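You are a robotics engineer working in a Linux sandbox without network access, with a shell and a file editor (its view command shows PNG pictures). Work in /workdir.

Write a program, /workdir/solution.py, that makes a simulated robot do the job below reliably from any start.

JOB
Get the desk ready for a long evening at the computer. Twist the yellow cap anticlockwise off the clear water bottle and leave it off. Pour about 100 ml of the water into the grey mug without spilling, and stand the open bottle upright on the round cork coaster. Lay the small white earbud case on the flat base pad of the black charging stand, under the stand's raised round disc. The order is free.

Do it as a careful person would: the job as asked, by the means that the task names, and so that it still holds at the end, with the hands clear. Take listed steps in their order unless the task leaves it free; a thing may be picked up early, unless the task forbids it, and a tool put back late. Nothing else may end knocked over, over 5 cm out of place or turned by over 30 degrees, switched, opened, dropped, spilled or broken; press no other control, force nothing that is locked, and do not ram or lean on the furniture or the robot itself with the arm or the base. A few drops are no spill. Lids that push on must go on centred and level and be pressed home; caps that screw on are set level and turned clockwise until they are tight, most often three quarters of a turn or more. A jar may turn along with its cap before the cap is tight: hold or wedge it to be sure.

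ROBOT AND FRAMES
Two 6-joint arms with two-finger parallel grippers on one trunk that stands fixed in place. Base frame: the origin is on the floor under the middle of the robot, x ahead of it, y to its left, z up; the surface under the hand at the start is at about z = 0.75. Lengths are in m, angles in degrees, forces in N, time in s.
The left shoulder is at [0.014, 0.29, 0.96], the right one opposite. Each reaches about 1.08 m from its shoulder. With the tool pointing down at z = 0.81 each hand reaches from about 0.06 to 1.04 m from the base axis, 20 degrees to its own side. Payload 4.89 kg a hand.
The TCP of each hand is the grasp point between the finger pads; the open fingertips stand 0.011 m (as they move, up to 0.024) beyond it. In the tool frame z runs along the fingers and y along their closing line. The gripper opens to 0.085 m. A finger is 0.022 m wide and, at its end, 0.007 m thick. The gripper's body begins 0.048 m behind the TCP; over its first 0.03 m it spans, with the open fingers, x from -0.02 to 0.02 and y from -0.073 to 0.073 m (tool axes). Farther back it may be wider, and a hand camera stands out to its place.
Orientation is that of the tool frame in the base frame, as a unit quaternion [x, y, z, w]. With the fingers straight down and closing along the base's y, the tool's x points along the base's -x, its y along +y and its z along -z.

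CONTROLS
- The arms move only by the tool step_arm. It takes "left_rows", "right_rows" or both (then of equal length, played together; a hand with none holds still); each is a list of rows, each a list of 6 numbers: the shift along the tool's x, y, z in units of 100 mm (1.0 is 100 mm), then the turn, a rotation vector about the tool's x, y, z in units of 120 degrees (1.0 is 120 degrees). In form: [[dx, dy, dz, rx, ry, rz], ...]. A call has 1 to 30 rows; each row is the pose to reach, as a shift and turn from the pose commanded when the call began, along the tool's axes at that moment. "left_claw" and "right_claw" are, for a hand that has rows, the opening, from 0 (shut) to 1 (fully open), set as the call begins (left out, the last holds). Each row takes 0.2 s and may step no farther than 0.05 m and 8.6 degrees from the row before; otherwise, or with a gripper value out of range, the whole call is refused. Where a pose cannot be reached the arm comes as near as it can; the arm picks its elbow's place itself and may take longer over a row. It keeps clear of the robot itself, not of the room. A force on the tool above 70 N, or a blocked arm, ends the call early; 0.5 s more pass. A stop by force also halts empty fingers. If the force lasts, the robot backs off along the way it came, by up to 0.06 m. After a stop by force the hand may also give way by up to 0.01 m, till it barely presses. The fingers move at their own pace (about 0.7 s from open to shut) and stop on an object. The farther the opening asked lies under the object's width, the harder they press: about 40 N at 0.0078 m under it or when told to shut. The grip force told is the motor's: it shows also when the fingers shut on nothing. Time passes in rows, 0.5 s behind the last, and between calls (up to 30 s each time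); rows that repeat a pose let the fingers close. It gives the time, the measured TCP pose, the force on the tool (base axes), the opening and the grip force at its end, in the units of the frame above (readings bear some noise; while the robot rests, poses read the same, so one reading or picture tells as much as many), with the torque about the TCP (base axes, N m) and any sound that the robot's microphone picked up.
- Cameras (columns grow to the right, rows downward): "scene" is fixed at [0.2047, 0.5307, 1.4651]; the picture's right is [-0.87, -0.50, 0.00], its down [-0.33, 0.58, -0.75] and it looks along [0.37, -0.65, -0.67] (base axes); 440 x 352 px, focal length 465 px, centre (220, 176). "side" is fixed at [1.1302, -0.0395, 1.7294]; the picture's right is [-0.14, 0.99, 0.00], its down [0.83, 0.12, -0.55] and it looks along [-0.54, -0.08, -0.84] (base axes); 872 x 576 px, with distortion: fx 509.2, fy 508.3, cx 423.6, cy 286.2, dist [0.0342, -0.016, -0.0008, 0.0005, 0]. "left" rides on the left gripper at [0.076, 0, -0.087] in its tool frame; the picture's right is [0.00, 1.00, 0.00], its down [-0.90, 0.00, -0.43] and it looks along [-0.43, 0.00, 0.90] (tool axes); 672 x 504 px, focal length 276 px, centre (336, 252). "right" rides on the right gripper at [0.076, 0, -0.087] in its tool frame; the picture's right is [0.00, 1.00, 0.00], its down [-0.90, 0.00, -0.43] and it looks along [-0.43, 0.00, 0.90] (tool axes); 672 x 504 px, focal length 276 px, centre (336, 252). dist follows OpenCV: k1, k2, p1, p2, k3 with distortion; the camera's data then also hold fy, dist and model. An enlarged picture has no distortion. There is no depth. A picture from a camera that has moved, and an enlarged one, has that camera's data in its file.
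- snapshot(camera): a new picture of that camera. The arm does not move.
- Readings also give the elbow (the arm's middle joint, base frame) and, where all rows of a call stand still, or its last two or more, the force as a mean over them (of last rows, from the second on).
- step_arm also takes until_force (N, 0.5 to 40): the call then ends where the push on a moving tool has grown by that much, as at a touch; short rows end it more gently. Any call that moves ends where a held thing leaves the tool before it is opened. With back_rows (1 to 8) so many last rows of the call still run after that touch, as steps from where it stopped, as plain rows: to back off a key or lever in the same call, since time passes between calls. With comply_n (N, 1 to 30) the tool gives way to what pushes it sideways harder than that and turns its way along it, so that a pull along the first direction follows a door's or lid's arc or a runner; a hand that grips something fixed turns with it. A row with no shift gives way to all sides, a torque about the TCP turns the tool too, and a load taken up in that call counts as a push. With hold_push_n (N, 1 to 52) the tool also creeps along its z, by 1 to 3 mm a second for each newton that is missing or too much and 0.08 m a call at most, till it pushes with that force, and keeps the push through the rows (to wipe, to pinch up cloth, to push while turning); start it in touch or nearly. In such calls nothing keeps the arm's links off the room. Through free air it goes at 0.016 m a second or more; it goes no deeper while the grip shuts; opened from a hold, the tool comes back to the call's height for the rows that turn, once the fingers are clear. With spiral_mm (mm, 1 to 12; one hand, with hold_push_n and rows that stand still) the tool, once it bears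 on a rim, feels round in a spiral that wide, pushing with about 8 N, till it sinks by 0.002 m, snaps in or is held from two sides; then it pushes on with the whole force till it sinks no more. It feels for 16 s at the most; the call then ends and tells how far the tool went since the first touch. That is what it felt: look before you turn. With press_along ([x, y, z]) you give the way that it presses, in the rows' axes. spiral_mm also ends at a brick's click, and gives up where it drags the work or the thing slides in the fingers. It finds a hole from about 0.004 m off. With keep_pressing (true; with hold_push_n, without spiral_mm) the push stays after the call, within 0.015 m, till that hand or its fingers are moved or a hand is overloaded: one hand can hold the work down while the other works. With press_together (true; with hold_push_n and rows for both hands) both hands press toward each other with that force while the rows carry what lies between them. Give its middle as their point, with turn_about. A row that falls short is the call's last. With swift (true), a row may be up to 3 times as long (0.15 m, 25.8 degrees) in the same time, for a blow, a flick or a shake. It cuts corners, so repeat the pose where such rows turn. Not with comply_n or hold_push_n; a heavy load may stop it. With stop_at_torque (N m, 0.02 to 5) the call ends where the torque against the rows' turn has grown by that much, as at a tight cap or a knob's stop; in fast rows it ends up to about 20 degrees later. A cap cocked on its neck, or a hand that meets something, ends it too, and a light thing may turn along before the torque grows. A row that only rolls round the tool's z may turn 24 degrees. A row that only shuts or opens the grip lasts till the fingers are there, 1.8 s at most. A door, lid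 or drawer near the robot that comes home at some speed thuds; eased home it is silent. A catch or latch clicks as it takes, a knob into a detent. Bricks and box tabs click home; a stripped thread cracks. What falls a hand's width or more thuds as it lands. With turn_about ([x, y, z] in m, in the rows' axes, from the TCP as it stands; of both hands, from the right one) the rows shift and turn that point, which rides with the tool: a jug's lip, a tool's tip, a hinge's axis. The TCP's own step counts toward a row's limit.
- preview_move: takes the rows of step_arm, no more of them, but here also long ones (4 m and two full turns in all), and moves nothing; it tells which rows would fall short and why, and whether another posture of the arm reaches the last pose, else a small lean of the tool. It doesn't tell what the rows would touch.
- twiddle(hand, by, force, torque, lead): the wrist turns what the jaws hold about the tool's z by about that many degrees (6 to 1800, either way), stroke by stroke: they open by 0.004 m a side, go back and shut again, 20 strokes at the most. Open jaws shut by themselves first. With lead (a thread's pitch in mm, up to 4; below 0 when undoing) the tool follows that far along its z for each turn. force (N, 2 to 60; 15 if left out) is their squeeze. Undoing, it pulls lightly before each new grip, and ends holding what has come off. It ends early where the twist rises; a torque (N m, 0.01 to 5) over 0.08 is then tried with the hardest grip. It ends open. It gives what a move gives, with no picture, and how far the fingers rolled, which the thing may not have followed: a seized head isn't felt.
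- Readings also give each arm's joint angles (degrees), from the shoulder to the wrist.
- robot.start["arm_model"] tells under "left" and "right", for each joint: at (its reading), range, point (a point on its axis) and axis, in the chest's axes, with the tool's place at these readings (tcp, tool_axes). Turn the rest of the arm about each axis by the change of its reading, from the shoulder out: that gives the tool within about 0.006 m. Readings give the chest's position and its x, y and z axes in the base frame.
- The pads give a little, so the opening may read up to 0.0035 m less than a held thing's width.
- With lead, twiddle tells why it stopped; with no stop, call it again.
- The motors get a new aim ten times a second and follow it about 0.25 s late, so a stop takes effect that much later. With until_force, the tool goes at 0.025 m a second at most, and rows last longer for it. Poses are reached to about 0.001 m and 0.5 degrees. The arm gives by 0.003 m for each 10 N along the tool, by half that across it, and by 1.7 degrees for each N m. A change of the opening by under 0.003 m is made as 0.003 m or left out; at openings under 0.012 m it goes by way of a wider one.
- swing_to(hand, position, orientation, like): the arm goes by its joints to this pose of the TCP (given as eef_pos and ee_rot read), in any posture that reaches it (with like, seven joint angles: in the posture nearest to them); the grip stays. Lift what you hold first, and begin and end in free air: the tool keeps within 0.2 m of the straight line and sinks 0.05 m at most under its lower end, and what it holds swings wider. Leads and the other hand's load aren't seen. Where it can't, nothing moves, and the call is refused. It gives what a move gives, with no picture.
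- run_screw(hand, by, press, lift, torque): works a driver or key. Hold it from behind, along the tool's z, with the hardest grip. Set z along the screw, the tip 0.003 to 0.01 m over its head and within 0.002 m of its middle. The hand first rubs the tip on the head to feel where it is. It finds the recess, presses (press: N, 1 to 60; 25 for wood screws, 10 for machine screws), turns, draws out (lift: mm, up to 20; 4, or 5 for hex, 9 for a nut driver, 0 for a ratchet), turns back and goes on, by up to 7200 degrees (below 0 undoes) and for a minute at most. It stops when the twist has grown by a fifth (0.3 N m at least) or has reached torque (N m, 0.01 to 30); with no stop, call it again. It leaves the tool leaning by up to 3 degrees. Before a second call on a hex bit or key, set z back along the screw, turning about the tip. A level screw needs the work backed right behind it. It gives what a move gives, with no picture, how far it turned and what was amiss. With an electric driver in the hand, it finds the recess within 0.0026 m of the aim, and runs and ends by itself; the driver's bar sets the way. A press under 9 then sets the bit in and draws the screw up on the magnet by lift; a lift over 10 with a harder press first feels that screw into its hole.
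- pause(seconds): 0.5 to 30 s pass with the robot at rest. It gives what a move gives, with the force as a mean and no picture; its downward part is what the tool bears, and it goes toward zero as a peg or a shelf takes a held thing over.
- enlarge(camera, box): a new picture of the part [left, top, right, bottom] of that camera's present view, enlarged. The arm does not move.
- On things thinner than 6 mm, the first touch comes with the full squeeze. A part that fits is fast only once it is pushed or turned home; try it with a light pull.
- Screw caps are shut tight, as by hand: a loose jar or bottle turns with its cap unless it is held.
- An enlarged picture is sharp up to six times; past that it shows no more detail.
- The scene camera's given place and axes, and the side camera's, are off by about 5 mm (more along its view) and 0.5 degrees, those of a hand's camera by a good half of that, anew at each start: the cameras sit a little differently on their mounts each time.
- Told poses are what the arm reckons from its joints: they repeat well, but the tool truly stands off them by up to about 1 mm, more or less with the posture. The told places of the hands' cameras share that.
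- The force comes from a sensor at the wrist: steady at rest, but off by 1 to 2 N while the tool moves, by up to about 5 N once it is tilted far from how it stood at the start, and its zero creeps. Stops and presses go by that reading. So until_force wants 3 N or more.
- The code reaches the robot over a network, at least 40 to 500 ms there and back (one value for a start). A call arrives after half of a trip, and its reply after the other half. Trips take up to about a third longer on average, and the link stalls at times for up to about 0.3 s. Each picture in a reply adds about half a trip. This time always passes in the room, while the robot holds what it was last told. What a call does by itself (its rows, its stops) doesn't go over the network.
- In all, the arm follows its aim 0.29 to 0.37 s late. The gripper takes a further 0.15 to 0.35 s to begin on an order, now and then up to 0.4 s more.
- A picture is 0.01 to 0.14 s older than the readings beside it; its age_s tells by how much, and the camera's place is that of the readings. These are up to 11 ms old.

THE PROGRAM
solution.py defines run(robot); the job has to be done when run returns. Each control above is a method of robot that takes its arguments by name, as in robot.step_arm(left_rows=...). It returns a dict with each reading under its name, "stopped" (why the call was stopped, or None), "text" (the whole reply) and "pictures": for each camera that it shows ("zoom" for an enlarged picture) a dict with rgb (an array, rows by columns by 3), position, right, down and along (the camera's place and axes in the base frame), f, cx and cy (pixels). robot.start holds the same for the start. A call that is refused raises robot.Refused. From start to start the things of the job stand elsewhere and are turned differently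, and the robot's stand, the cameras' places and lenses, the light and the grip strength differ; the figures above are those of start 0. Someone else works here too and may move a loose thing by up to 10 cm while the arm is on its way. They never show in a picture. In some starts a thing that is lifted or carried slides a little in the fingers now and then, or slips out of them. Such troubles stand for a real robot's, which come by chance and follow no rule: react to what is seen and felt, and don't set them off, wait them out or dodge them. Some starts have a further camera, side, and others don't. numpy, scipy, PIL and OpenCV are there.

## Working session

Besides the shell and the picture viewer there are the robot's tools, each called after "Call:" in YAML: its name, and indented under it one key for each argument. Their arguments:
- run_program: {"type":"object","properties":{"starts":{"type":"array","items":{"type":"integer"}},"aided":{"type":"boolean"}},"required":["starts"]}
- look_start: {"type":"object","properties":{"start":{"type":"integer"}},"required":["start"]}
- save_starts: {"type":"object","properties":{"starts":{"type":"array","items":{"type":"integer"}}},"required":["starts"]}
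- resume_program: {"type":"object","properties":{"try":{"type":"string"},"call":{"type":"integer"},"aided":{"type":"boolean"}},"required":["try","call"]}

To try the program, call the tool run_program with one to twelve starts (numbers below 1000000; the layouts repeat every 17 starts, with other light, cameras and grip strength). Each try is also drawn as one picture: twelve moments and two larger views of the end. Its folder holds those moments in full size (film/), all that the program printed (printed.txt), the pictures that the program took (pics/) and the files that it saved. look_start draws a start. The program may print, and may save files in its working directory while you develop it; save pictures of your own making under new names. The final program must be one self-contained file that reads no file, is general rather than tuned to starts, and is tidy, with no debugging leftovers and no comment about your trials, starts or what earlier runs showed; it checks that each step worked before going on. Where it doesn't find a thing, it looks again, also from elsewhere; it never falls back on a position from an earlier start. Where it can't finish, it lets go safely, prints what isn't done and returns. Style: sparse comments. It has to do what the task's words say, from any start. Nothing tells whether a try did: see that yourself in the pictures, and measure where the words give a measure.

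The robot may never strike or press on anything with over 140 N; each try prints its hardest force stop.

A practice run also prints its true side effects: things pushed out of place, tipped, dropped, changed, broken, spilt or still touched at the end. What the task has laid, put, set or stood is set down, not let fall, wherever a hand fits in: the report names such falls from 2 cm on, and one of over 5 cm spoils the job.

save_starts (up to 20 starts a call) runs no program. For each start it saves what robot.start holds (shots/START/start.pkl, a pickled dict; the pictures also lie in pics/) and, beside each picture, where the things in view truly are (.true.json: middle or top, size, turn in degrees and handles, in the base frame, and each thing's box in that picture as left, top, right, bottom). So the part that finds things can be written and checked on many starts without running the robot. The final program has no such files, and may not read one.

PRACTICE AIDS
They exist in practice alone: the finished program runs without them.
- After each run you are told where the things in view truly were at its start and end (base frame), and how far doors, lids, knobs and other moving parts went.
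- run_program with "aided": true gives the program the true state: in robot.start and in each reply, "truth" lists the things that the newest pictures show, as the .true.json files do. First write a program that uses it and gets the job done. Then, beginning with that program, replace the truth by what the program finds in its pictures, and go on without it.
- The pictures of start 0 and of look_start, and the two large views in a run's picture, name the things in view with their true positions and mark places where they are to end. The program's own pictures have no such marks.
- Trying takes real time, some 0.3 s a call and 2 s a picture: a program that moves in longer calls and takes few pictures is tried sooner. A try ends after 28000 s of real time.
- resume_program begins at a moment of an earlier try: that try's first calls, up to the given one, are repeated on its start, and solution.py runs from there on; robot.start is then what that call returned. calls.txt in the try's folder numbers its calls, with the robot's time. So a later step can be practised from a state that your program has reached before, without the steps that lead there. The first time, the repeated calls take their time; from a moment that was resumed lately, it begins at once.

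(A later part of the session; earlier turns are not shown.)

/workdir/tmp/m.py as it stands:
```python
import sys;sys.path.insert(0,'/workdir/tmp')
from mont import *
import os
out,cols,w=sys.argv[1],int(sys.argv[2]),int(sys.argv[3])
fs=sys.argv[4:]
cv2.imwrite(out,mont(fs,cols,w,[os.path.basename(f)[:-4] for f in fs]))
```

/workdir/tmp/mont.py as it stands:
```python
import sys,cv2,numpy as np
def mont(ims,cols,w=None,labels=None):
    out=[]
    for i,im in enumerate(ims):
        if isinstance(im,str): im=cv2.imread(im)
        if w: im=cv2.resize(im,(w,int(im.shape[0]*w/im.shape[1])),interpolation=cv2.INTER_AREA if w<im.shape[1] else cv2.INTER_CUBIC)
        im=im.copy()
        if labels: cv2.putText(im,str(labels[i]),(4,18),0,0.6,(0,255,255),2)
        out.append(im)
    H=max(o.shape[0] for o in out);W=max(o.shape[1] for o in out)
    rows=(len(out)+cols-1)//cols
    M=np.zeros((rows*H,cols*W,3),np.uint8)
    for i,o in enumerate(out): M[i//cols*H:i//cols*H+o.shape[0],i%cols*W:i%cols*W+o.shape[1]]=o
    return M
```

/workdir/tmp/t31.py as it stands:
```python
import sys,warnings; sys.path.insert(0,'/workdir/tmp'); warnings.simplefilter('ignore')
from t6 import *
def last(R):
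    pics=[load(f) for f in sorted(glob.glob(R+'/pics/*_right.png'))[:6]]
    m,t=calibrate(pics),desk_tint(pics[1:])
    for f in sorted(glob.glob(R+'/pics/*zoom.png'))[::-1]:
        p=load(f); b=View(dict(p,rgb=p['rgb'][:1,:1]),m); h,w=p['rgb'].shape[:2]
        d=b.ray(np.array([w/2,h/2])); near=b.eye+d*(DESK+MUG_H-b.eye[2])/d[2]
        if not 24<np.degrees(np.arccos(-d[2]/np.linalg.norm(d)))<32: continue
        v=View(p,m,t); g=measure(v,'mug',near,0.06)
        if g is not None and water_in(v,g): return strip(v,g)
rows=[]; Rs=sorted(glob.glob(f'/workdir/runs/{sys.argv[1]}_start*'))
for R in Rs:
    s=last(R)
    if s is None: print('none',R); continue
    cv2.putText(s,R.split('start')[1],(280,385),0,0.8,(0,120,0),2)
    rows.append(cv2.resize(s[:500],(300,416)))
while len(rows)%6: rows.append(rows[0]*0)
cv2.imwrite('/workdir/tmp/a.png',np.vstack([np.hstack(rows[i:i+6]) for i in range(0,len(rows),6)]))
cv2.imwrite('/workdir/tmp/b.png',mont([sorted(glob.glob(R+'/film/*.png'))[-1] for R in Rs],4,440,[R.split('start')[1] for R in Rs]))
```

Call:
run_program:
  starts: [162,163,164,165,166,167,168,169,170,171,172,173]

```text
start 162: the program ran to its end; ended at 263 s after 130 calls; force stops 0; side effects: none; picture: runs/063_start162/film.png
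truly, at the start (base frame, m): water bottle middle [0.584, -0.065, 0.856], turned 50.0 degrees; mug middle [0.533, -0.165, 0.797], turned -177.0 degrees; coaster top [0.508, 0.133, 0.756], turned 52.0 degrees; earbud case middle [0.535, -0.285, 0.758], turned 151.0 degrees; charging stand base pad top [0.947, -0.074, 0.767], turned -79.0 degrees; lid middle [0.584, -0.065, 0.96], turned 50.0 degrees; coaster middle [0.508, 0.133, 0.753], turned 52.0 degrees; blue phone middle [0.722, 0.105, 0.754], turned 11.0 degrees; earbud case lid middle [0.535, -0.285, 0.771], turned to -0.0 degrees (shut 0.0, open 105.0)
truly, at the end (base frame, m): water bottle middle [0.509, 0.133, 0.862], turned 90.0 degrees; mug middle [0.533, -0.165, 0.797], turned -177.0 degrees; coaster top [0.508, 0.133, 0.756], turned 52.0 degrees; earbud case middle [0.951, -0.073, 0.775], turned 101.0 degrees; charging stand base pad top [0.947, -0.074, 0.767], turned -79.0 degrees
truly, parts that move: earbud case lid turns from 0 (shut) to 105 (open) degrees: -0 at the start, -0 to -0 on the way, -0 at the end; system key slides from 0 (shut) to 4 (open) mm: -0 at the start, -0 to -0 on the way, -0 at the end; alt key slides from 0 (shut) to 4 (open) mm: -0 at the start, -0 to -0 on the way, -0 at the end; control key slides from 0 (shut) to 4 (open) mm: -0 at the start, -0 to -0 on the way, -0 at the end; shift key slides from 0 (shut) to 4 (open) mm: -0 at the start, -0 to -0 on the way, -0 at the end; letter z key slides from 0 (shut) to 4 (open) mm: -0 at the start, -0 to -0 on the way, -0 at the end; letter x key slides from 0 (shut) to 4 (open) mm: -0 at the start, -0 to -0 on the way, -0 at the end; letter c key slides from 0 (shut) to 4 (open) mm: -0 at the start, -0 to -0 on the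 way, -0 at the end
The mug holds about 101 ml.

start 163: the program ran to its end; ended at 289 s after 134 calls; force stops 0; side effects: none; picture: runs/063_start163/film.png
truly, at the start (base frame, m): water bottle middle [0.62, 0.202, 0.856], turned -35.0 degrees; mug middle [0.59, -0.459, 0.797], turned -10.0 degrees; coaster top [0.536, 0.055, 0.756], turned -99.0 degrees; earbud case middle [0.582, -0.249, 0.758], turned -97.0 degrees; charging stand base pad top [0.997, -0.074, 0.767], turned -79.0 degrees; lid middle [0.62, 0.202, 0.96], turned -35.0 degrees; earbud case lid middle [0.582, -0.249, 0.771], turned to -0.0 degrees (shut 0.0, open 105.0); pen middle [0.733, -0.15, 0.755], turned -88.0 degrees; long watch strap middle [0.777, -0.15, 0.752], turned to 0.8 degrees (shut -20.0, open 75.0); coaster middle [0.536, 0.055, 0.753], turned -99.0 degrees; red usb stick middle [0.765, -0.376, 0.754], turned 45.0 degrees; alt key middle [0.857, -0.245, 0.776], slid to -0.0 (shut 0.0, open 0.004); system key middle [0.858, -0.222, 0.776], slid to -0.0 (shut 0.0, open 0.004); control key middle [0.859, -0.198, 0.776], slid to -0.0 (shut 0.0, open 0.004); space bar middle [0.854, -0.317, 0.776], slid to -0.0 (shut 0.0, open 0.004); smart watch middle [0.775, -0.085, 0.755], turned 2.0 degrees
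truly, at the end (base frame, m): water bottle middle [0.535, 0.054, 0.862], turned -55.0 degrees; mug middle [0.59, -0.459, 0.797], turned -10.0 degrees; coaster top [0.536, 0.055, 0.756], turned -99.0 degrees; earbud case middle [1.001, -0.074, 0.775], turned -78.0 degrees; charging stand base pad top [0.997, -0.074, 0.767], turned -79.0 degrees
truly, parts that move: earbud case lid turns from 0 (shut) to 105 (open) degrees: -0 at the start, -0 to -0 on the way, -0 at the end; long watch strap turns from -20 (shut) to 75 (open) degrees: 0.8 at the start, 0.8 to 0.8 on the way, 0.8 at the end; alt key slides from 0 (shut) to 4 (open) mm: -0 at the start, -0 to -0 on the way, -0 at the end; system key slides from 0 (shut) to 4 (open) mm: -0 at the start, -0 to -0 on the way, -0 at the end; control key slides from 0 (shut) to 4 (open) mm: -0 at the start, -0 to -0 on the way, -0 at the end; space bar slides from 0 (shut) to 4 (open) mm: -0 at the start, -0 to -0 on the way, -0 at the end; letter x key slides from 0 (shut) to 4 (open) mm: -0 at the start, -0 to -0 on the way, -0 at the end; letter z key slides from 0 (shut) to 4 (open) mm: -0 at the start, -0 to -0 on the way, -0 at the end
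The mug holds about 103 ml.

start 164: the program ran to its end; ended at 618 s after 292 calls; force stops 0; side effects: none; picture: runs/063_start164/film.png
truly, at the start (base frame, m): water bottle middle [0.535, -0.03, 0.856], turned 30.0 degrees; mug middle [0.48, -0.313, 0.797], turned 85.0 degrees; coaster top [0.493, 0.411, 0.756], turned -133.0 degrees; earbud case middle [0.717, -0.188, 0.758], turned -53.0 degrees; charging stand base pad top [0.947, 0.026, 0.767], turned -79.0 degrees; lid middle [0.535, -0.03, 0.96], turned 30.0 degrees; red usb stick middle [0.715, -0.276, 0.754], turned 45.0 degrees; earbud case lid middle [0.717, -0.188, 0.771], turned to -0.0 degrees (shut 0.0, open 105.0); paint brush middle [0.717, -0.415, 0.758], turned -99.0 degrees; function key middle [0.8, -0.312, 0.776], slid to -0.0 (shut 0.0, open 0.004); menu key middle [0.799, -0.336, 0.776], slid to -0.0 (shut 0.0, open 0.004); second alt key middle [0.801, -0.288, 0.776], slid to -0.0 (shut 0.0, open 0.004); second control key middle [0.798, -0.359, 0.776], slid to -0.0 (shut 0.0, open 0.004); slash key middle [0.819, -0.31, 0.776], slid to -0.0 (shut 0.0, open 0.004); second shift key middle [0.817, -0.346, 0.776], slid to -0.0 (shut 0.0, open 0.004); full-stop key middle [0.82, -0.291, 0.776], slid to -0.0 (shut 0.0, open 0.004)
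truly, at the end (base frame, m): water bottle middle [0.493, 0.409, 0.862], turned 97.0 degrees; mug middle [0.48, -0.313, 0.797], turned 85.0 degrees; coaster top [0.493, 0.411, 0.756], turned -133.0 degrees; earbud case middle [0.949, 0.025, 0.775], turned -79.0 degrees; charging stand base pad top [0.947, 0.026, 0.767], turned -79.0 degrees; computer plug middle [0.823, 0.659, 1.36], turned -11.0 degrees
truly, parts that move: earbud case lid turns from 0 (shut) to 105 (open) degrees: -0 at the start, -0 to 84.9 on the way, 0.2 at the end; function key slides from 0 (shut) to 4 (open) mm: -0 at the start, -0 to -0 on the way, -0 at the end; menu key slides from 0 (shut) to 4 (open) mm: -0 at the start, -0 to -0 on the way, -0 at the end; second alt key slides from 0 (shut) to 4 (open) mm: -0 at the start, -0 to -0 on the way, -0 at the end; second control key slides from 0 (shut) to 4 (open) mm: -0 at the start, -0 to -0 on the way, -0 at the end; slash key slides from 0 (shut) to 4 (open) mm: -0 at the start, -0 to -0 on the way, -0 at the end; second shift key slides from 0 (shut) to 4 (open) mm: -0 at the start, -0 to -0 on the way, -0 at the end; full-stop key slides from 0 (shut) to 4 (open) mm: -0 at the start, -0 to -0 on the way, -0 at the end
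The mug holds about 101 ml.

start 165: the program ran to its end; ended at 288 s after 135 calls; force stops 0; side effects: none; picture: runs/063_start165/film.png
truly, at the start (base frame, m): water bottle middle [0.576, 0.076, 0.856], turned -8.0 degrees; mug middle [0.683, -0.239, 0.797], turned -3.0 degrees; coaster top [0.573, 0.302, 0.756], turned -73.0 degrees; earbud case middle [0.645, -0.034, 0.758], turned -177.0 degrees; charging stand base pad top [0.997, -0.024, 0.767], turned -79.0 degrees; lid middle [0.576, 0.076, 0.96], turned -8.0 degrees; desk lamp middle [0.696, 0.542, 0.955], turned 85.0 degrees; yellow pencil middle [0.792, 0.448, 0.828], turned -86.0 degrees; blue pencil middle [0.779, 0.448, 0.819], turned -86.0 degrees; pen pot middle [0.778, 0.435, 0.799], turned -90.0 degrees; coaster middle [0.573, 0.302, 0.753], turned -73.0 degrees; desk lamp plug middle [0.785, 0.626, 0.9], turned -11.0 degrees; earbud case lid middle [0.645, -0.034, 0.771], turned to -0.0 degrees (shut 0.0, open 105.0); pen middle [0.733, -0.1, 0.755], turned -88.0 degrees; desk lamp switch middle [0.636, 0.59, 0.772], slid to -0.0 (shut 0.0, open 0.002); long watch strap middle [0.777, -0.1, 0.752], turned to 0.8 degrees (shut -20.0, open 75.0)
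truly, at the end (base frame, m): water bottle middle [0.574, 0.301, 0.862], turned 11.0 degrees; mug middle [0.683, -0.239, 0.797], turned -3.0 degrees; coaster top [0.573, 0.302, 0.756], turned -73.0 degrees; earbud case middle [1.003, -0.026, 0.775], turned 101.0 degrees; charging stand base pad top [0.997, -0.024, 0.767], turned -79.0 degrees
truly, parts that move: earbud case lid turns from 0 (shut) to 105 (open) degrees: -0 at the start, -0 to -0 on the way, -0 at the end; desk lamp switch slides from 0 (shut) to 2 (open) mm: -0 at the start, -0 to -0 on the way, -0 at the end; long watch strap turns from -20 (shut) to 75 (open) degrees: 0.8 at the start, 0.8 to 0.8 on the way, 0.8 at the end; alt key slides from 0 (shut) to 4 (open) mm: -0 at the start, -0 to -0 on the way, -0 at the end; system key slides from 0 (shut) to 4 (open) mm: -0 at the start, -0 to -0 on the way, -0 at the end; control key slides from 0 (shut) to 4 (open) mm: -0 at the start, -0 to -0 on the way, -0 at the end; space bar slides from 0 (shut) to 4 (open) mm: -0 at the start, -0 to -0 on the way, -0 at the end; letter x key slides from 0 (shut) to 4 (open) mm: -0 at the start, -0 to -0 on the way, -0 at the end
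The mug holds about 107 ml.

start 166: the program ran to its end; ended at 309 s after 150 calls; force stops 0; side effects: none; picture: runs/063_start166/film.png
truly, at the start (base frame, m): water bottle middle [0.626, -0.119, 0.856], turned 143.0 degrees; mug middle [0.604, -0.362, 0.797], turned 32.0 degrees; coaster top [0.581, 0.339, 0.756], turned 69.0 degrees; earbud case middle [0.568, -0.253, 0.758], turned 151.0 degrees; charging stand base pad top [0.997, -0.024, 0.767], turned -79.0 degrees; lid middle [0.626, -0.119, 0.96], turned 143.0 degrees; earbud case lid middle [0.568, -0.253, 0.771], turned to -0.0 degrees (shut 0.0, open 105.0)
truly, at the end (base frame, m): water bottle middle [0.581, 0.338, 0.862], turned 176.0 degrees; mug middle [0.604, -0.362, 0.797], turned 32.0 degrees; coaster top [0.581, 0.339, 0.756], turned 69.0 degrees; earbud case middle [1.001, -0.024, 0.775], turned 102.0 degrees; charging stand base pad top [0.997, -0.024, 0.767], turned -79.0 degrees
truly, parts that move: earbud case lid turns from 0 (shut) to 105 (open) degrees: -0 at the start, -0 to 0.1 on the way, 0.1 at the end; alt key slides from 0 (shut) to 4 (open) mm: -0 at the start, -0 to -0 on the way, -0 at the end; space bar slides from 0 (shut) to 4 (open) mm: -0 at the start, -0 to -0 on the way, -0 at the end; system key slides from 0 (shut) to 4 (open) mm: -0 at the start, -0 to -0 on the way, -0 at the end; letter c key slides from 0 (shut) to 4 (open) mm: -0 at the start, -0 to -0 on the way, -0 at the end; letter x key slides from 0 (shut) to 4 (open) mm: -0 at the start, -0 to -0 on the way, -0 at the end; letter v key slides from 0 (shut) to 4 (open) mm: -0 at the start, -0 to -0 on the way, -0 at the end; control key slides from 0 (shut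) to 4 (open) mm: -0 at the start, -0 to -0 on the way, -0 at the end
The mug holds about 108 ml.

start 167: the program ran to its end; ended at 272 s after 137 calls; force stops 0; side effects: none; picture: runs/063_start167/film.png
truly, at the start (base frame, m): water bottle middle [0.61, 0.027, 0.856], turned -115.0 degrees; mug middle [0.453, -0.263, 0.797], turned 98.0 degrees; coaster top [0.485, 0.192, 0.756], turned 154.0 degrees; earbud case middle [0.614, -0.415, 0.758], turned 166.0 degrees; charging stand base pad top [0.947, -0.074, 0.767], turned -79.0 degrees; lid middle [0.61, 0.027, 0.96], turned -115.0 degrees; earbud case lid middle [0.614, -0.415, 0.771], turned to -0.0 degrees (shut 0.0, open 105.0)
truly, at the end (base frame, m): water bottle middle [0.487, 0.192, 0.862], turned -134.0 degrees; mug middle [0.453, -0.263, 0.797], turned 98.0 degrees; coaster top [0.485, 0.192, 0.756], turned 154.0 degrees; earbud case middle [0.949, -0.073, 0.775], turned 102.0 degrees; charging stand base pad top [0.947, -0.074, 0.767], turned -79.0 degrees
truly, parts that move: earbud case lid turns from 0 (shut) to 105 (open) degrees: -0 at the start, -0 to -0 on the way, -0 at the end; system key slides from 0 (shut) to 4 (open) mm: -0 at the start, -0 to -0 on the way, -0 at the end; alt key slides from 0 (shut) to 4 (open) mm: -0 at the start, -0 to -0 on the way, -0 at the end; control key slides from 0 (shut) to 4 (open) mm: -0 at the start, -0 to -0 on the way, -0 at the end; shift key slides from 0 (shut) to 4 (open) mm: -0 at the start, -0 to -0 on the way, -0 at the end; letter z key slides from 0 (shut) to 4 (open) mm: -0 at the start, -0 to -0 on the way, -0 at the end; letter x key slides from 0 (shut) to 4 (open) mm: -0 at the start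, -0 to -0 on the way, -0 at the end; letter c key slides from 0 (shut) to 4 (open) mm: -0 at the start, -0 to -0 on the way, -0 at the end
The mug holds about 105 ml.

start 168: the program ran to its end; ended at 321 s after 156 calls; force stops 0; side effects: none; picture: runs/063_start168/film.png
truly, at the start (base frame, m): water bottle middle [0.576, -0.026, 0.856], turned 153.0 degrees; mug middle [0.522, -0.152, 0.797], turned 92.0 degrees; coaster top [0.642, 0.304, 0.756], turned 161.0 degrees; earbud case middle [0.65, -0.443, 0.758], turned -90.0 degrees; charging stand base pad top [0.997, -0.074, 0.767], turned -79.0 degrees; lid middle [0.576, -0.026, 0.96], turned 153.0 degrees; earbud case lid middle [0.65, -0.443, 0.771], turned to -0.0 degrees (shut 0.0, open 105.0); pen middle [0.733, -0.15, 0.755], turned -88.0 degrees; red usb stick middle [0.765, -0.376, 0.754], turned 45.0 degrees; long watch strap middle [0.777, -0.15, 0.752], turned to 0.8 degrees (shut -20.0, open 75.0); space bar middle [0.854, -0.317, 0.776], slid to -0.0 (shut 0.0, open 0.004); alt key middle [0.857, -0.245, 0.776], slid to -0.0 (shut 0.0, open 0.004); system key middle [0.858, -0.222, 0.776], slid to -0.0 (shut 0.0, open 0.004); control key middle [0.859, -0.198, 0.776], slid to -0.0 (shut 0.0, open 0.004); letter c key middle [0.874, -0.277, 0.776], slid to -0.0 (shut 0.0, open 0.004); letter v key middle [0.874, -0.296, 0.776], slid to -0.0 (shut 0.0, open 0.004)
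truly, at the end (base frame, m): water bottle middle [0.632, 0.303, 0.862], turned -165.0 degrees; mug middle [0.522, -0.152, 0.797], turned 92.0 degrees; coaster top [0.642, 0.304, 0.756], turned 161.0 degrees; earbud case middle [1.0, -0.073, 0.775], turned -79.0 degrees; charging stand base pad top [0.997, -0.074, 0.767], turned -79.0 degrees
truly, parts that move: earbud case lid turns from 0 (shut) to 105 (open) degrees: -0 at the start, -0 to 0.1 on the way, -0 at the end; long watch strap turns from -20 (shut) to 75 (open) degrees: 0.8 at the start, 0.8 to 0.8 on the way, 0.8 at the end; space bar slides from 0 (shut) to 4 (open) mm: -0 at the start, -0 to -0 on the way, -0 at the end; alt key slides from 0 (shut) to 4 (open) mm: -0 at the start, -0 to -0 on the way, -0 at the end; system key slides from 0 (shut) to 4 (open) mm: -0 at the start, -0 to -0 on the way, -0 at the end; control key slides from 0 (shut) to 4 (open) mm: -0 at the start, -0 to -0 on the way, -0 at the end; letter c key slides from 0 (shut) to 4 (open) mm: -0 at the start, -0 to -0 on the way, -0 at the end; letter v key slides from 0 (shut) to 4 (open) mm: -0 at the start, -0 to -0 on the way, -0 at the end
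The mug holds about 102 ml.

start 169: the program ran to its end; ended at 305 s after 150 calls; force stops 0; side effects: none; picture: runs/063_start169/film.png
truly, at the start (base frame, m): water bottle middle [0.618, -0.068, 0.856], turned -165.0 degrees; mug middle [0.577, -0.279, 0.797], turned 87.0 degrees; coaster top [0.543, 0.131, 0.756], turned -131.0 degrees; earbud case middle [0.85, -0.123, 0.758], turned 40.0 degrees; charging stand base pad top [0.997, -0.074, 0.767], turned -79.0 degrees; lid middle [0.618, -0.068, 0.96], turned -165.0 degrees; red usb stick middle [0.765, -0.376, 0.754], turned 45.0 degrees; coaster middle [0.543, 0.131, 0.753], turned -131.0 degrees; pen middle [0.733, -0.15, 0.755], turned -88.0 degrees; space bar middle [0.854, -0.317, 0.776], slid to -0.0 (shut 0.0, open 0.004); second alt key middle [0.851, -0.388, 0.776], slid to -0.0 (shut 0.0, open 0.004); alt key middle [0.857, -0.245, 0.776], slid to -0.0 (shut 0.0, open 0.004); function key middle [0.85, -0.412, 0.776], slid to -0.0 (shut 0.0, open 0.004); letter n key middle [0.872, -0.334, 0.776], slid to -0.0 (shut 0.0, open 0.004); letter b key middle [0.873, -0.315, 0.776], slid to -0.0 (shut 0.0, open 0.004); letter m key middle [0.871, -0.353, 0.776], slid to -0.0 (shut 0.0, open 0.004)
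truly, at the end (base frame, m): water bottle middle [0.545, 0.131, 0.862], turned -155.0 degrees; mug middle [0.577, -0.279, 0.797], turned 87.0 degrees; coaster top [0.543, 0.131, 0.756], turned -131.0 degrees; earbud case middle [0.999, -0.074, 0.775], turned 102.0 degrees; charging stand base pad top [0.997, -0.074, 0.767], turned -79.0 degrees
truly, parts that move: space bar slides from 0 (shut) to 4 (open) mm: -0 at the start, -0 to -0 on the way, -0 at the end; second alt key slides from 0 (shut) to 4 (open) mm: -0 at the start, -0 to -0 on the way, -0 at the end; alt key slides from 0 (shut) to 4 (open) mm: -0 at the start, -0 to -0 on the way, -0 at the end; function key slides from 0 (shut) to 4 (open) mm: -0 at the start, -0 to -0 on the way, -0 at the end; letter n key slides from 0 (shut) to 4 (open) mm: -0 at the start, -0 to -0 on the way, -0 at the end; letter b key slides from 0 (shut) to 4 (open) mm: -0 at the start, -0 to -0 on the way, -0 at the end; letter m key slides from 0 (shut) to 4 (open) mm: -0 at the start, -0 to -0 on the way, -0 at the end; letter v key slides from 0 (shut) to 4 (open) mm: -0 at the start, -0 to -0 on the way, -0 at the end
The mug holds about 101 ml.

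start 170: the program ran to its end; ended at 296 s after 133 calls; force stops 0; side effects: none; picture: runs/063_start170/film.png
truly, at the start (base frame, m): water bottle middle [0.492, -0.046, 0.856], turned -132.0 degrees; mug middle [0.587, -0.364, 0.797], turned 90.0 degrees; coaster top [0.504, 0.116, 0.756], turned 124.0 degrees; earbud case middle [0.627, -0.252, 0.758], turned -160.0 degrees; charging stand base pad top [0.947, -0.074, 0.767], turned -79.0 degrees; lid middle [0.492, -0.046, 0.96], turned -132.0 degrees; coaster middle [0.504, 0.116, 0.753], turned 124.0 degrees; earbud case lid middle [0.627, -0.252, 0.771], turned to -0.0 degrees (shut 0.0, open 105.0); blue phone middle [0.722, 0.105, 0.754], turned 11.0 degrees; red usb stick middle [0.715, -0.376, 0.754], turned 45.0 degrees; second alt key middle [0.801, -0.388, 0.776], slid to -0.0 (shut 0.0, open 0.004); function key middle [0.8, -0.412, 0.776], slid to -0.0 (shut 0.0, open 0.004); menu key middle [0.799, -0.436, 0.776], slid to -0.0 (shut 0.0, open 0.004); second control key middle [0.798, -0.459, 0.776], slid to -0.0 (shut 0.0, open 0.004); space bar middle [0.804, -0.317, 0.776], slid to -0.0 (shut 0.0, open 0.004); paint brush middle [0.717, -0.515, 0.758], turned -99.0 degrees
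truly, at the end (base frame, m): water bottle middle [0.507, 0.116, 0.862], turned -122.0 degrees; mug middle [0.587, -0.364, 0.797], turned 90.0 degrees; coaster top [0.504, 0.115, 0.756], turned 124.0 degrees; earbud case middle [0.951, -0.073, 0.775], turned -78.0 degrees; charging stand base pad top [0.947, -0.074, 0.767], turned -79.0 degrees
truly, parts that move: earbud case lid turns from 0 (shut) to 105 (open) degrees: -0 at the start, -0 to -0 on the way, -0 at the end; second alt key slides from 0 (shut) to 4 (open) mm: -0 at the start, -0 to -0 on the way, -0 at the end; function key slides from 0 (shut) to 4 (open) mm: -0 at the start, -0 to -0 on the way, -0 at the end; menu key slides from 0 (shut) to 4 (open) mm: -0 at the start, -0 to -0 on the way, -0 at the end; second control key slides from 0 (shut) to 4 (open) mm: -0 at the start, -0 to -0 on the way, -0 at the end; space bar slides from 0 (shut) to 4 (open) mm: -0 at the start, -0 to -0 on the way, -0 at the end; full-stop key slides from 0 (shut) to 4 (open) mm: -0 at the start, -0 to -0 on the way, -0 at the end; slash key slides from 0 (shut) to 4 (open) mm: -0 at the start, -0 to -0 on the way, -0 at the end
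The mug holds about 101 ml.

start 171: the program ran to its end; ended at 339 s after 164 calls; force stops 0; side effects: none; picture: runs/063_start171/film.png
truly, at the start (base frame, m): water bottle middle [0.634, -0.092, 0.856], turned -153.0 degrees; mug middle [0.612, -0.293, 0.797], turned 54.0 degrees; coaster top [0.611, 0.133, 0.756], turned -152.0 degrees; earbud case middle [0.608, -0.451, 0.758], turned 18.0 degrees; charging stand base pad top [0.997, -0.074, 0.767], turned -79.0 degrees; lid middle [0.634, -0.092, 0.96], turned -153.0 degrees; coaster middle [0.611, 0.133, 0.753], turned -152.0 degrees; earbud case lid middle [0.608, -0.451, 0.771], turned to -0.0 degrees (shut 0.0, open 105.0); blue phone middle [0.772, 0.105, 0.754], turned 11.0 degrees
truly, at the end (base frame, m): water bottle middle [0.612, 0.132, 0.862], turned -143.0 degrees; mug middle [0.612, -0.293, 0.797], turned 54.0 degrees; coaster top [0.611, 0.133, 0.756], turned -152.0 degrees; earbud case middle [0.999, -0.074, 0.775], turned -79.0 degrees; charging stand base pad top [0.997, -0.074, 0.767], turned -79.0 degrees
truly, parts that move: earbud case lid turns from 0 (shut) to 105 (open) degrees: -0 at the start, -0 to -0 on the way, 0 at the end; system key slides from 0 (shut) to 4 (open) mm: -0 at the start, -0 to -0 on the way, -0 at the end; alt key slides from 0 (shut) to 4 (open) mm: -0 at the start, -0 to -0 on the way, -0 at the end; control key slides from 0 (shut) to 4 (open) mm: -0 at the start, -0 to -0 on the way, -0 at the end; letter z key slides from 0 (shut) to 4 (open) mm: -0 at the start, -0 to -0 on the way, -0 at the end; shift key slides from 0 (shut) to 4 (open) mm: -0 at the start, -0 to -0 on the way, -0 at the end; letter x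 key slides from 0 (shut) to 4 (open) mm: -0 at the start, -0 to -0 on the way, -0 at the end; long watch strap turns from -20 (shut) to 75 (open) degrees: 0.8 at the start, 0.8 to 0.8 on the way, 0.8 at the end
The mug holds about 110 ml.

start 172: the program ran to its end; ended at 310 s after 138 calls; force stops 0; side effects: none; picture: runs/063_start172/film.png
truly, at the start (base frame, m): water bottle middle [0.52, 0.12, 0.856], turned 42.0 degrees; mug middle [0.633, -0.21, 0.797], turned -53.0 degrees; coaster top [0.549, 0.378, 0.756], turned 168.0 degrees; earbud case middle [0.597, -0.05, 0.758], turned -33.0 degrees; charging stand base pad top [0.997, 0.026, 0.767], turned -79.0 degrees; lid middle [0.52, 0.12, 0.96], turned 42.0 degrees; earbud case lid middle [0.597, -0.05, 0.771], turned to -0.0 degrees (shut 0.0, open 105.0); coaster middle [0.549, 0.378, 0.753], turned 168.0 degrees; desk lamp middle [0.696, 0.592, 0.955], turned 85.0 degrees; blue pencil middle [0.779, 0.498, 0.819], turned -86.0 degrees; yellow pencil middle [0.792, 0.498, 0.828], turned -86.0 degrees; pen middle [0.733, -0.05, 0.755], turned -88.0 degrees; pen pot middle [0.778, 0.485, 0.799], turned -90.0 degrees; blue phone middle [0.772, 0.205, 0.754], turned 11.0 degrees; long watch strap middle [0.777, -0.05, 0.752], turned to 0.8 degrees (shut -20.0, open 75.0); red usb stick middle [0.765, -0.276, 0.754], turned 45.0 degrees
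truly, at the end (base frame, m): water bottle middle [0.55, 0.379, 0.862], turned 77.0 degrees; mug middle [0.633, -0.21, 0.797], turned -53.0 degrees; coaster top [0.549, 0.378, 0.756], turned 168.0 degrees; earbud case middle [0.999, 0.026, 0.775], turned -78.0 degrees; charging stand base pad top [0.997, 0.026, 0.767], turned -79.0 degrees
truly, parts that move: earbud case lid turns from 0 (shut) to 105 (open) degrees: -0 at the start, -0 to -0 on the way, 0 at the end; long watch strap turns from -20 (shut) to 75 (open) degrees: 0.8 at the start, 0.8 to 0.8 on the way, 0.8 at the end; space bar slides from 0 (shut) to 4 (open) mm: -0 at the start, -0 to -0 on the way, -0 at the end; second alt key slides from 0 (shut) to 4 (open) mm: -0 at the start, -0 to -0 on the way, -0 at the end; letter n key slides from 0 (shut) to 4 (open) mm: -0 at the start, -0 to -0 on the way, -0 at the end; letter b key slides from 0 (shut) to 4 (open) mm: -0 at the start, -0 to -0 on the way, -0 at the end; letter m key slides from 0 (shut) to 4 (open) mm: -0 at the start, -0 to -0 on the way, -0 at the end; letter v key slides from 0 (shut) to 4 (open) mm: -0 at the start, -0 to -0 on the way, -0 at the end
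The mug holds about 107 ml.

start 173: the program ran to its end; ended at 374 s after 186 calls; force stops 0; side effects: none; picture: runs/063_start173/film.png
truly, at the start (base frame, m): water bottle middle [0.47, 0.054, 0.856], turned 143.0 degrees; mug middle [0.57, -0.126, 0.797], turned -38.0 degrees; coaster top [0.494, 0.166, 0.756], turned 87.0 degrees; earbud case middle [0.795, -0.076, 0.758], turned 112.0 degrees; charging stand base pad top [0.947, -0.024, 0.767], turned -79.0 degrees; lid middle [0.47, 0.054, 0.96], turned 143.0 degrees; red usb stick middle [0.715, -0.326, 0.754], turned 45.0 degrees; space bar middle [0.804, -0.267, 0.776], slid to -0.0 (shut 0.0, open 0.004); second alt key middle [0.801, -0.338, 0.776], slid to -0.0 (shut 0.0, open 0.004); coaster middle [0.494, 0.166, 0.753], turned 87.0 degrees; function key middle [0.8, -0.362, 0.776], slid to -0.0 (shut 0.0, open 0.004); letter m key middle [0.821, -0.303, 0.776], slid to -0.0 (shut 0.0, open 0.004); comma key middle [0.82, -0.322, 0.776], slid to -0.0 (shut 0.0, open 0.004); letter n key middle [0.822, -0.284, 0.776], slid to -0.0 (shut 0.0, open 0.004); menu key middle [0.799, -0.386, 0.776], slid to -0.0 (shut 0.0, open 0.004); full-stop key middle [0.82, -0.341, 0.776], slid to -0.0 (shut 0.0, open 0.004)
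truly, at the end (base frame, m): water bottle middle [0.497, 0.168, 0.862], turned 154.0 degrees; mug middle [0.57, -0.126, 0.797], turned -38.0 degrees; coaster top [0.494, 0.166, 0.756], turned 87.0 degrees; earbud case middle [0.947, -0.022, 0.775], turned 102.0 degrees; charging stand base pad top [0.947, -0.024, 0.767], turned -79.0 degrees
truly, parts that move: space bar slides from 0 (shut) to 4 (open) mm: -0 at the start, -0 to -0 on the way, -0 at the end; second alt key slides from 0 (shut) to 4 (open) mm: -0 at the start, -0 to -0 on the way, -0 at the end; function key slides from 0 (shut) to 4 (open) mm: -0 at the start, -0 to -0 on the way, -0 at the end; letter m key slides from 0 (shut) to 4 (open) mm: -0 at the start, -0 to -0 on the way, -0 at the end; comma key slides from 0 (shut) to 4 (open) mm: -0 at the start, -0 to -0 on the way, -0 at the end; letter n key slides from 0 (shut) to 4 (open) mm: -0 at the start, -0 to -0 on the way, -0 at the end; menu key slides from 0 (shut) to 4 (open) mm: -0 at the start, -0 to -0 on the way, -0 at the end; full-stop key slides from 0 (shut) to 4 (open) mm: -0 at the start, -0 to -0 on the way, -0 at the end
The mug holds about 103 ml.
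```

```bash
cd /workdir && python3 tmp/t31.py 063; for d in runs/060_start* runs/063_start*; do echo -n "$d $(wc -l < $d/calls.txt) twiddle:$(grep -c twiddle $d/calls.txt) pause:$(grep -c pause $d/calls.txt) "; grep -v -E "^[0-9]+ [0-9.]+ s [a-z_]+$" $d/calls.txt | head -2 | tr '\n' ' '; echo; done; ls runs/063_start164/pics | wc -l; ls runs/063_start164/pics | tail -70 | tr '\n' ' '; cat tmp/t39.py
```

```text
runs/060_start149 150 twiddle:1 pause:7 
runs/060_start150 131 twiddle:1 pause:6 
runs/060_start151 138 twiddle:1 pause:8 
runs/060_start152 163 twiddle:1 pause:7 
runs/060_start153 133 twiddle:1 pause:7 
runs/060_start155 147 twiddle:1 pause:7 
runs/060_start156 162 twiddle:1 pause:7 
runs/060_start157 134 twiddle:1 pause:7 
runs/060_start158 149 twiddle:1 pause:7 
runs/060_start159 214 twiddle:1 pause:7 
runs/060_start160 129 twiddle:1 pause:6 
runs/060_start161 129 twiddle:1 pause:6 
runs/063_start162 130 twiddle:1 pause:6 
runs/063_start163 134 twiddle:1 pause:7 
runs/063_start164 292 twiddle:1 pause:9 
runs/063_start165 135 twiddle:1 pause:7 
runs/063_start166 150 twiddle:1 pause:7 
runs/063_start167 137 twiddle:1 pause:8 
runs/063_start168 156 twiddle:1 pause:9 
runs/063_start169 150 twiddle:1 pause:7 
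runs/063_start170 133 twiddle:1 pause:7 
runs/063_start171 164 twiddle:1 pause:8 
runs/063_start172 138 twiddle:1 pause:8 
runs/063_start173 186 twiddle:1 pause:10 
160
149_zoom.json 149_zoom.png 151_zoom.json 151_zoom.png 164_zoom.json 164_zoom.png 167_zoom.json 167_zoom.png 169_zoom.json 169_zoom.png 178_zoom.json 178_zoom.png 183_zoom.json 183_zoom.png 185_zoom.json 185_zoom.png 187_zoom.json 187_zoom.png 188_right.json 188_right.png 190_zoom.json 190_zoom.png 193_zoom.json 193_zoom.png 195_zoom.json 195_zoom.png 208_zoom.json 208_zoom.png 211_zoom.json 211_zoom.png 213_zoom.json 213_zoom.png 225_zoom.json 225_zoom.png 228_zoom.json 228_zoom.png 230_zoom.json 230_zoom.png 236_zoom.json 236_zoom.png 258_zoom.json 258_zoom.png 273_zoom.json 273_zoom.png 280_zoom.json 280_zoom.png 284_zoom.json 284_zoom.png 286_zoom.json 286_zoom.png 289_zoom.json 289_zoom.png 292_zoom.json 292_zoom.png 294_zoom.json 294_zoom.png 306_zoom.json 306_zoom.png 309_zoom.json 309_zoom.png 311_zoom.json 311_zoom.png 316_zoom.json 316_zoom.png 327_zoom.json 327_zoom.png 329_zoom.json 329_zoom.png 331_zoom.json 331_zoom.png import sys,glob,re
R=sys.argv[1]; Z=sorted(glob.glob(R+'/pics/*zoom.png'),key=lambda f:int(re.findall(r'(\d+)_zoom',f)[0]))
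print(len(Z)); a,b=int(sys.argv[2]),int(sys.argv[3])
import subprocess; subprocess.run(['python3','/workdir/tmp/m.py','/workdir/tmp/a.png','6','290']+Z[a:b])
```

View /workdir/runs/063_start164/film.png

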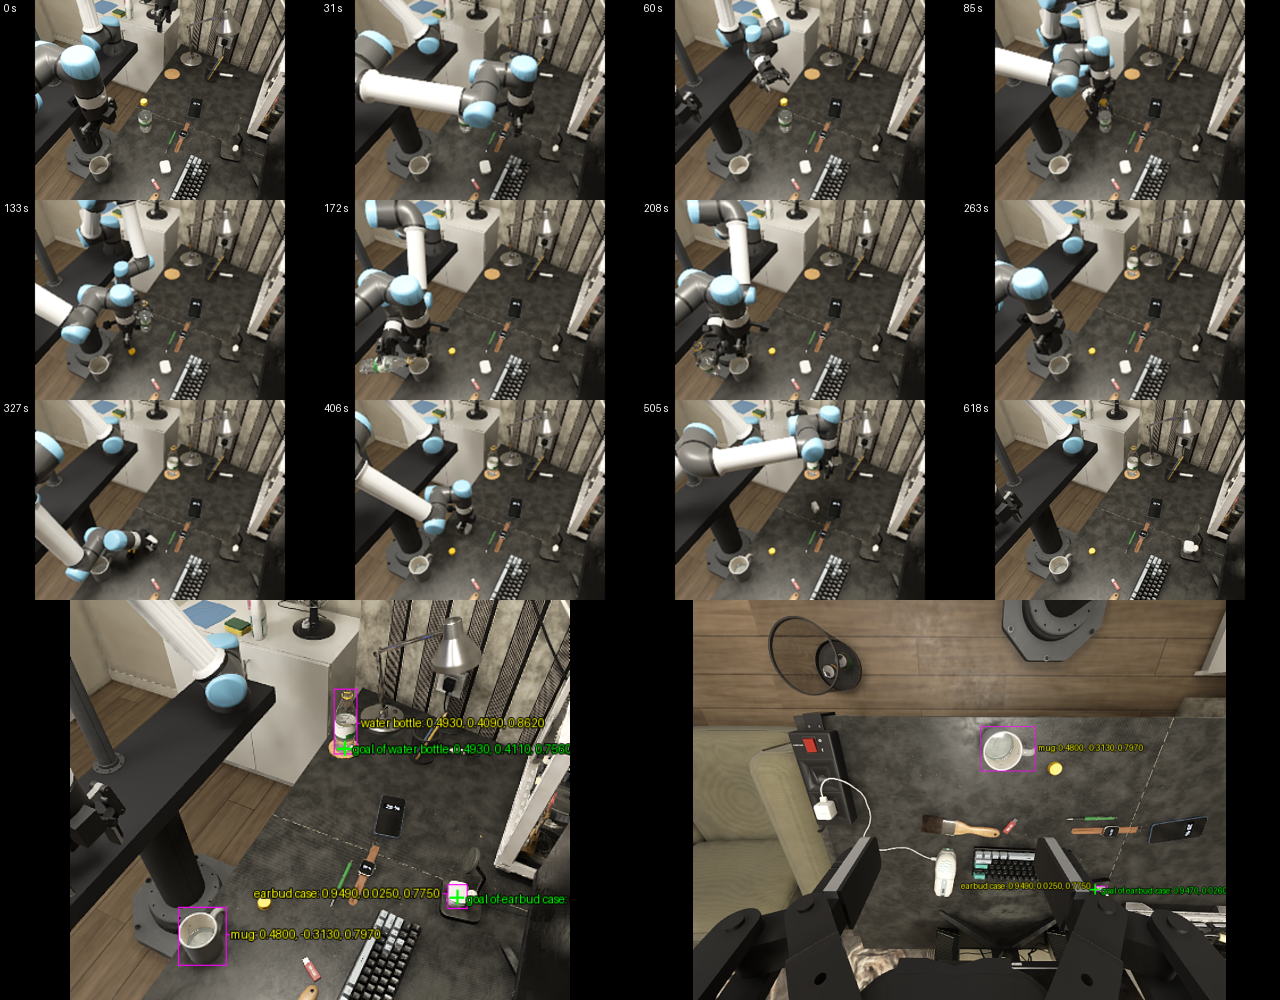

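View /workdir/tmp/a.png

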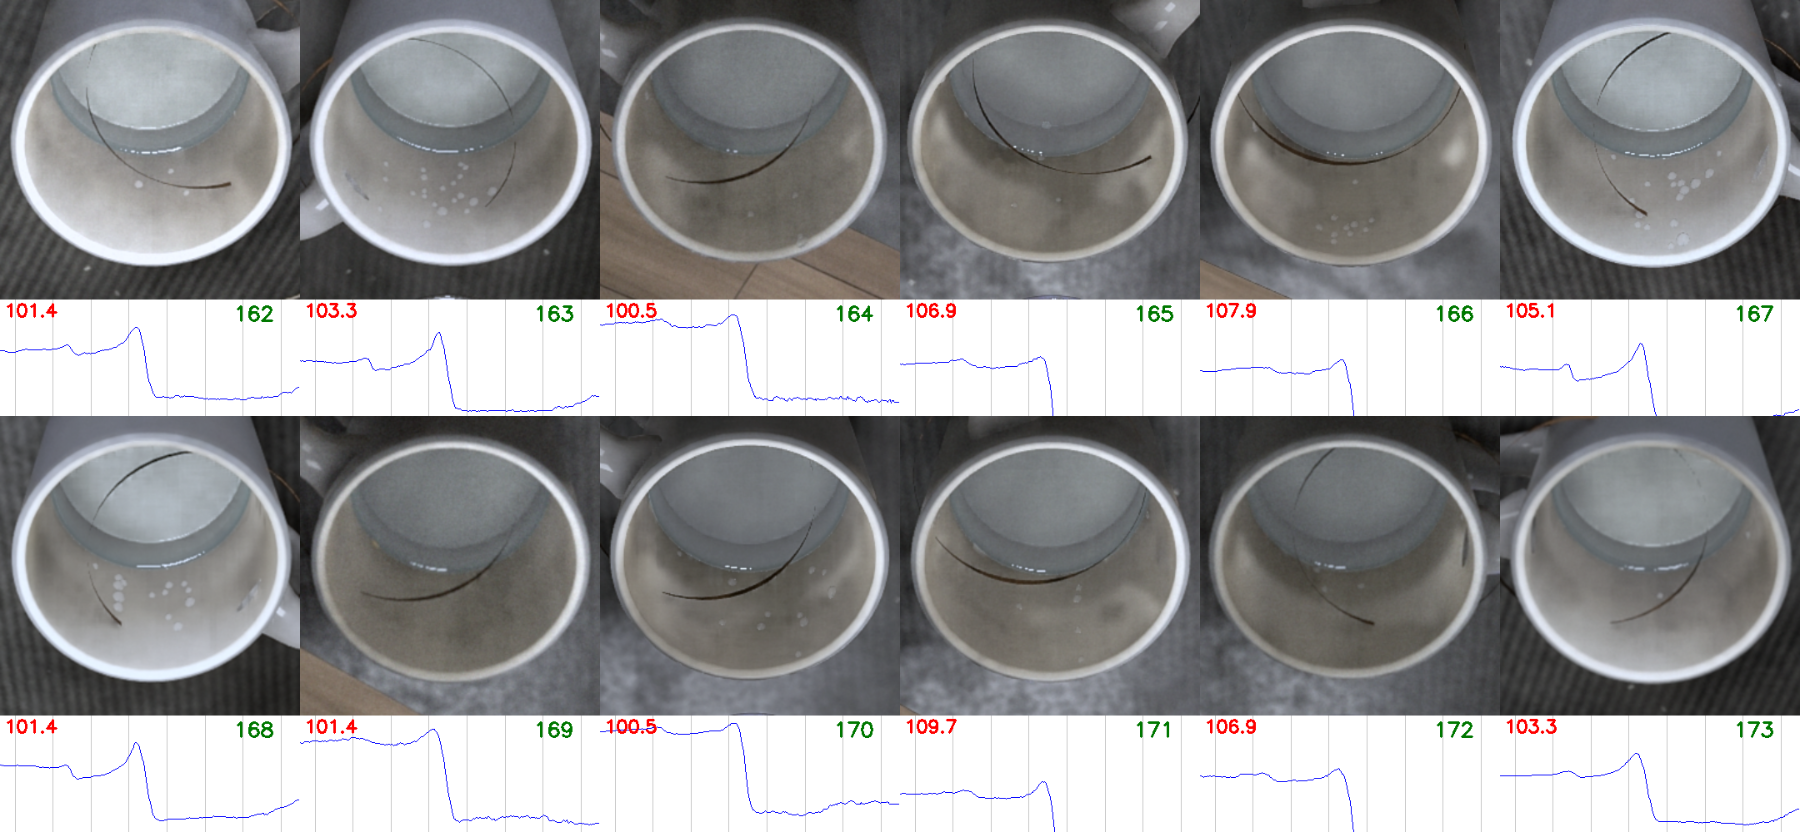

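View /workdir/tmp/b.png

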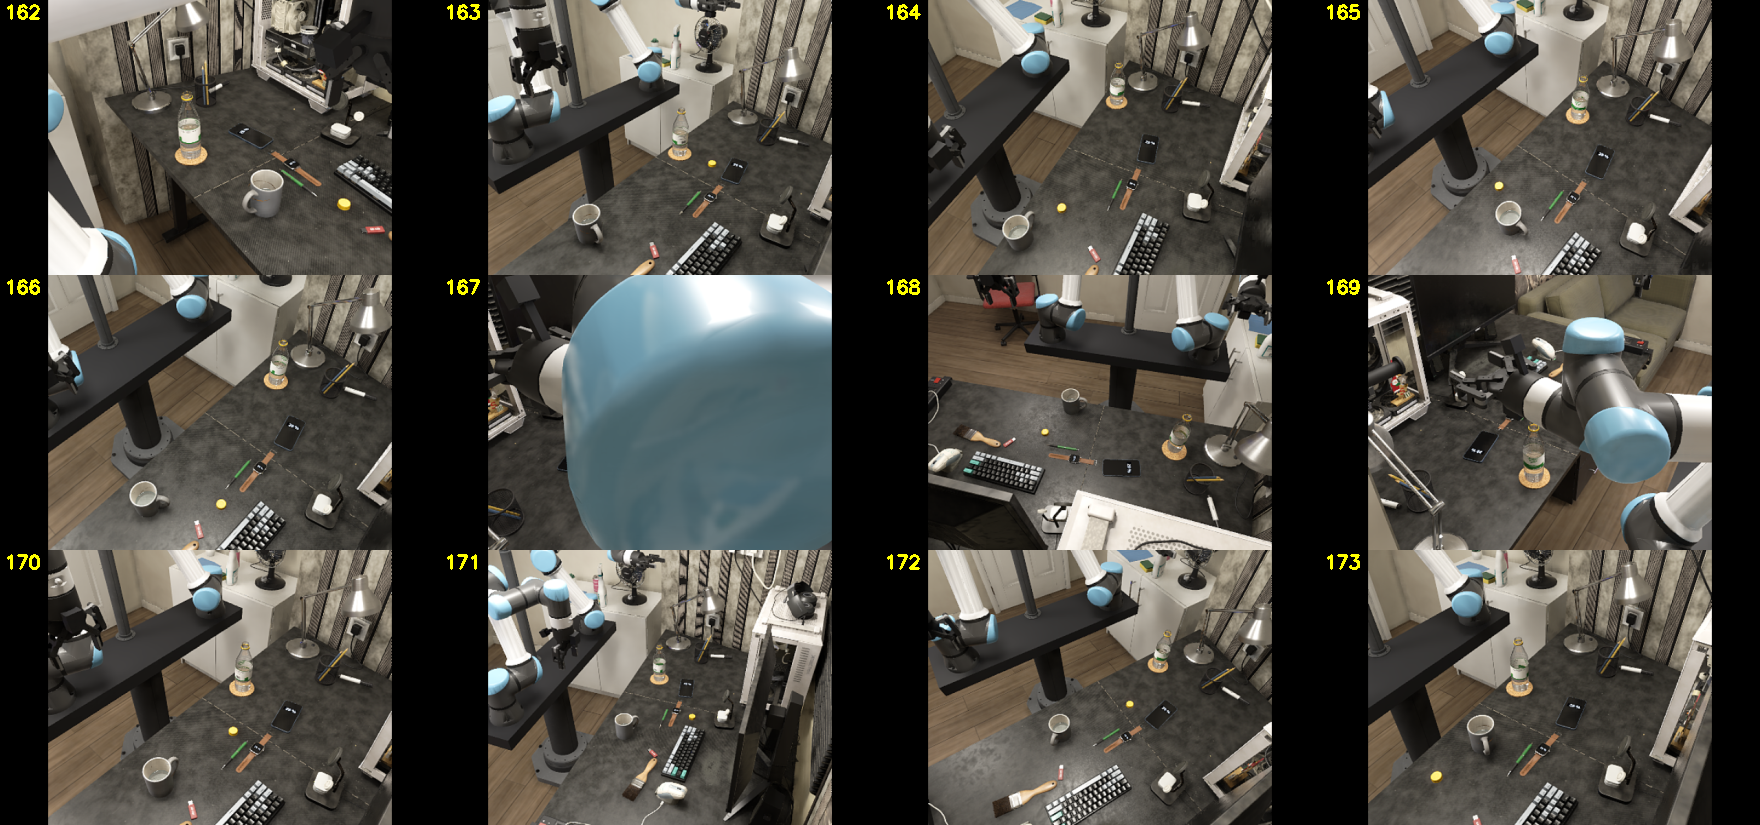

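```bash
cd /workdir && P=runs/063_start164/pics; Q=runs/060_start159/pics; ls $Q | grep zoom.png | tail -22 | tr '\n' ' '; python3 tmp/m.py tmp/c.png 8 200 $(for n in 167 169 178 183 185 187 190 193 195 208 211 213 225 228 230 236 258 273 280 284 286 289 306 316; do echo $P/${n}_zoom.png; done) $(ls $Q/*zoom.png | tail -19 | head -16)
```

```text
132_zoom.png 135_zoom.png 138_zoom.png 141_zoom.png 145_zoom.png 147_zoom.png 152_zoom.png 178_zoom.png 187_zoom.png 195_zoom.png 199_zoom.png 201_zoom.png 203_zoom.png 206_zoom.png 208_zoom.png 220_zoom.png 224_zoom.png 226_zoom.png 231_zoom.png 242_zoom.png 244_zoom.png 246_zoom.png 
```

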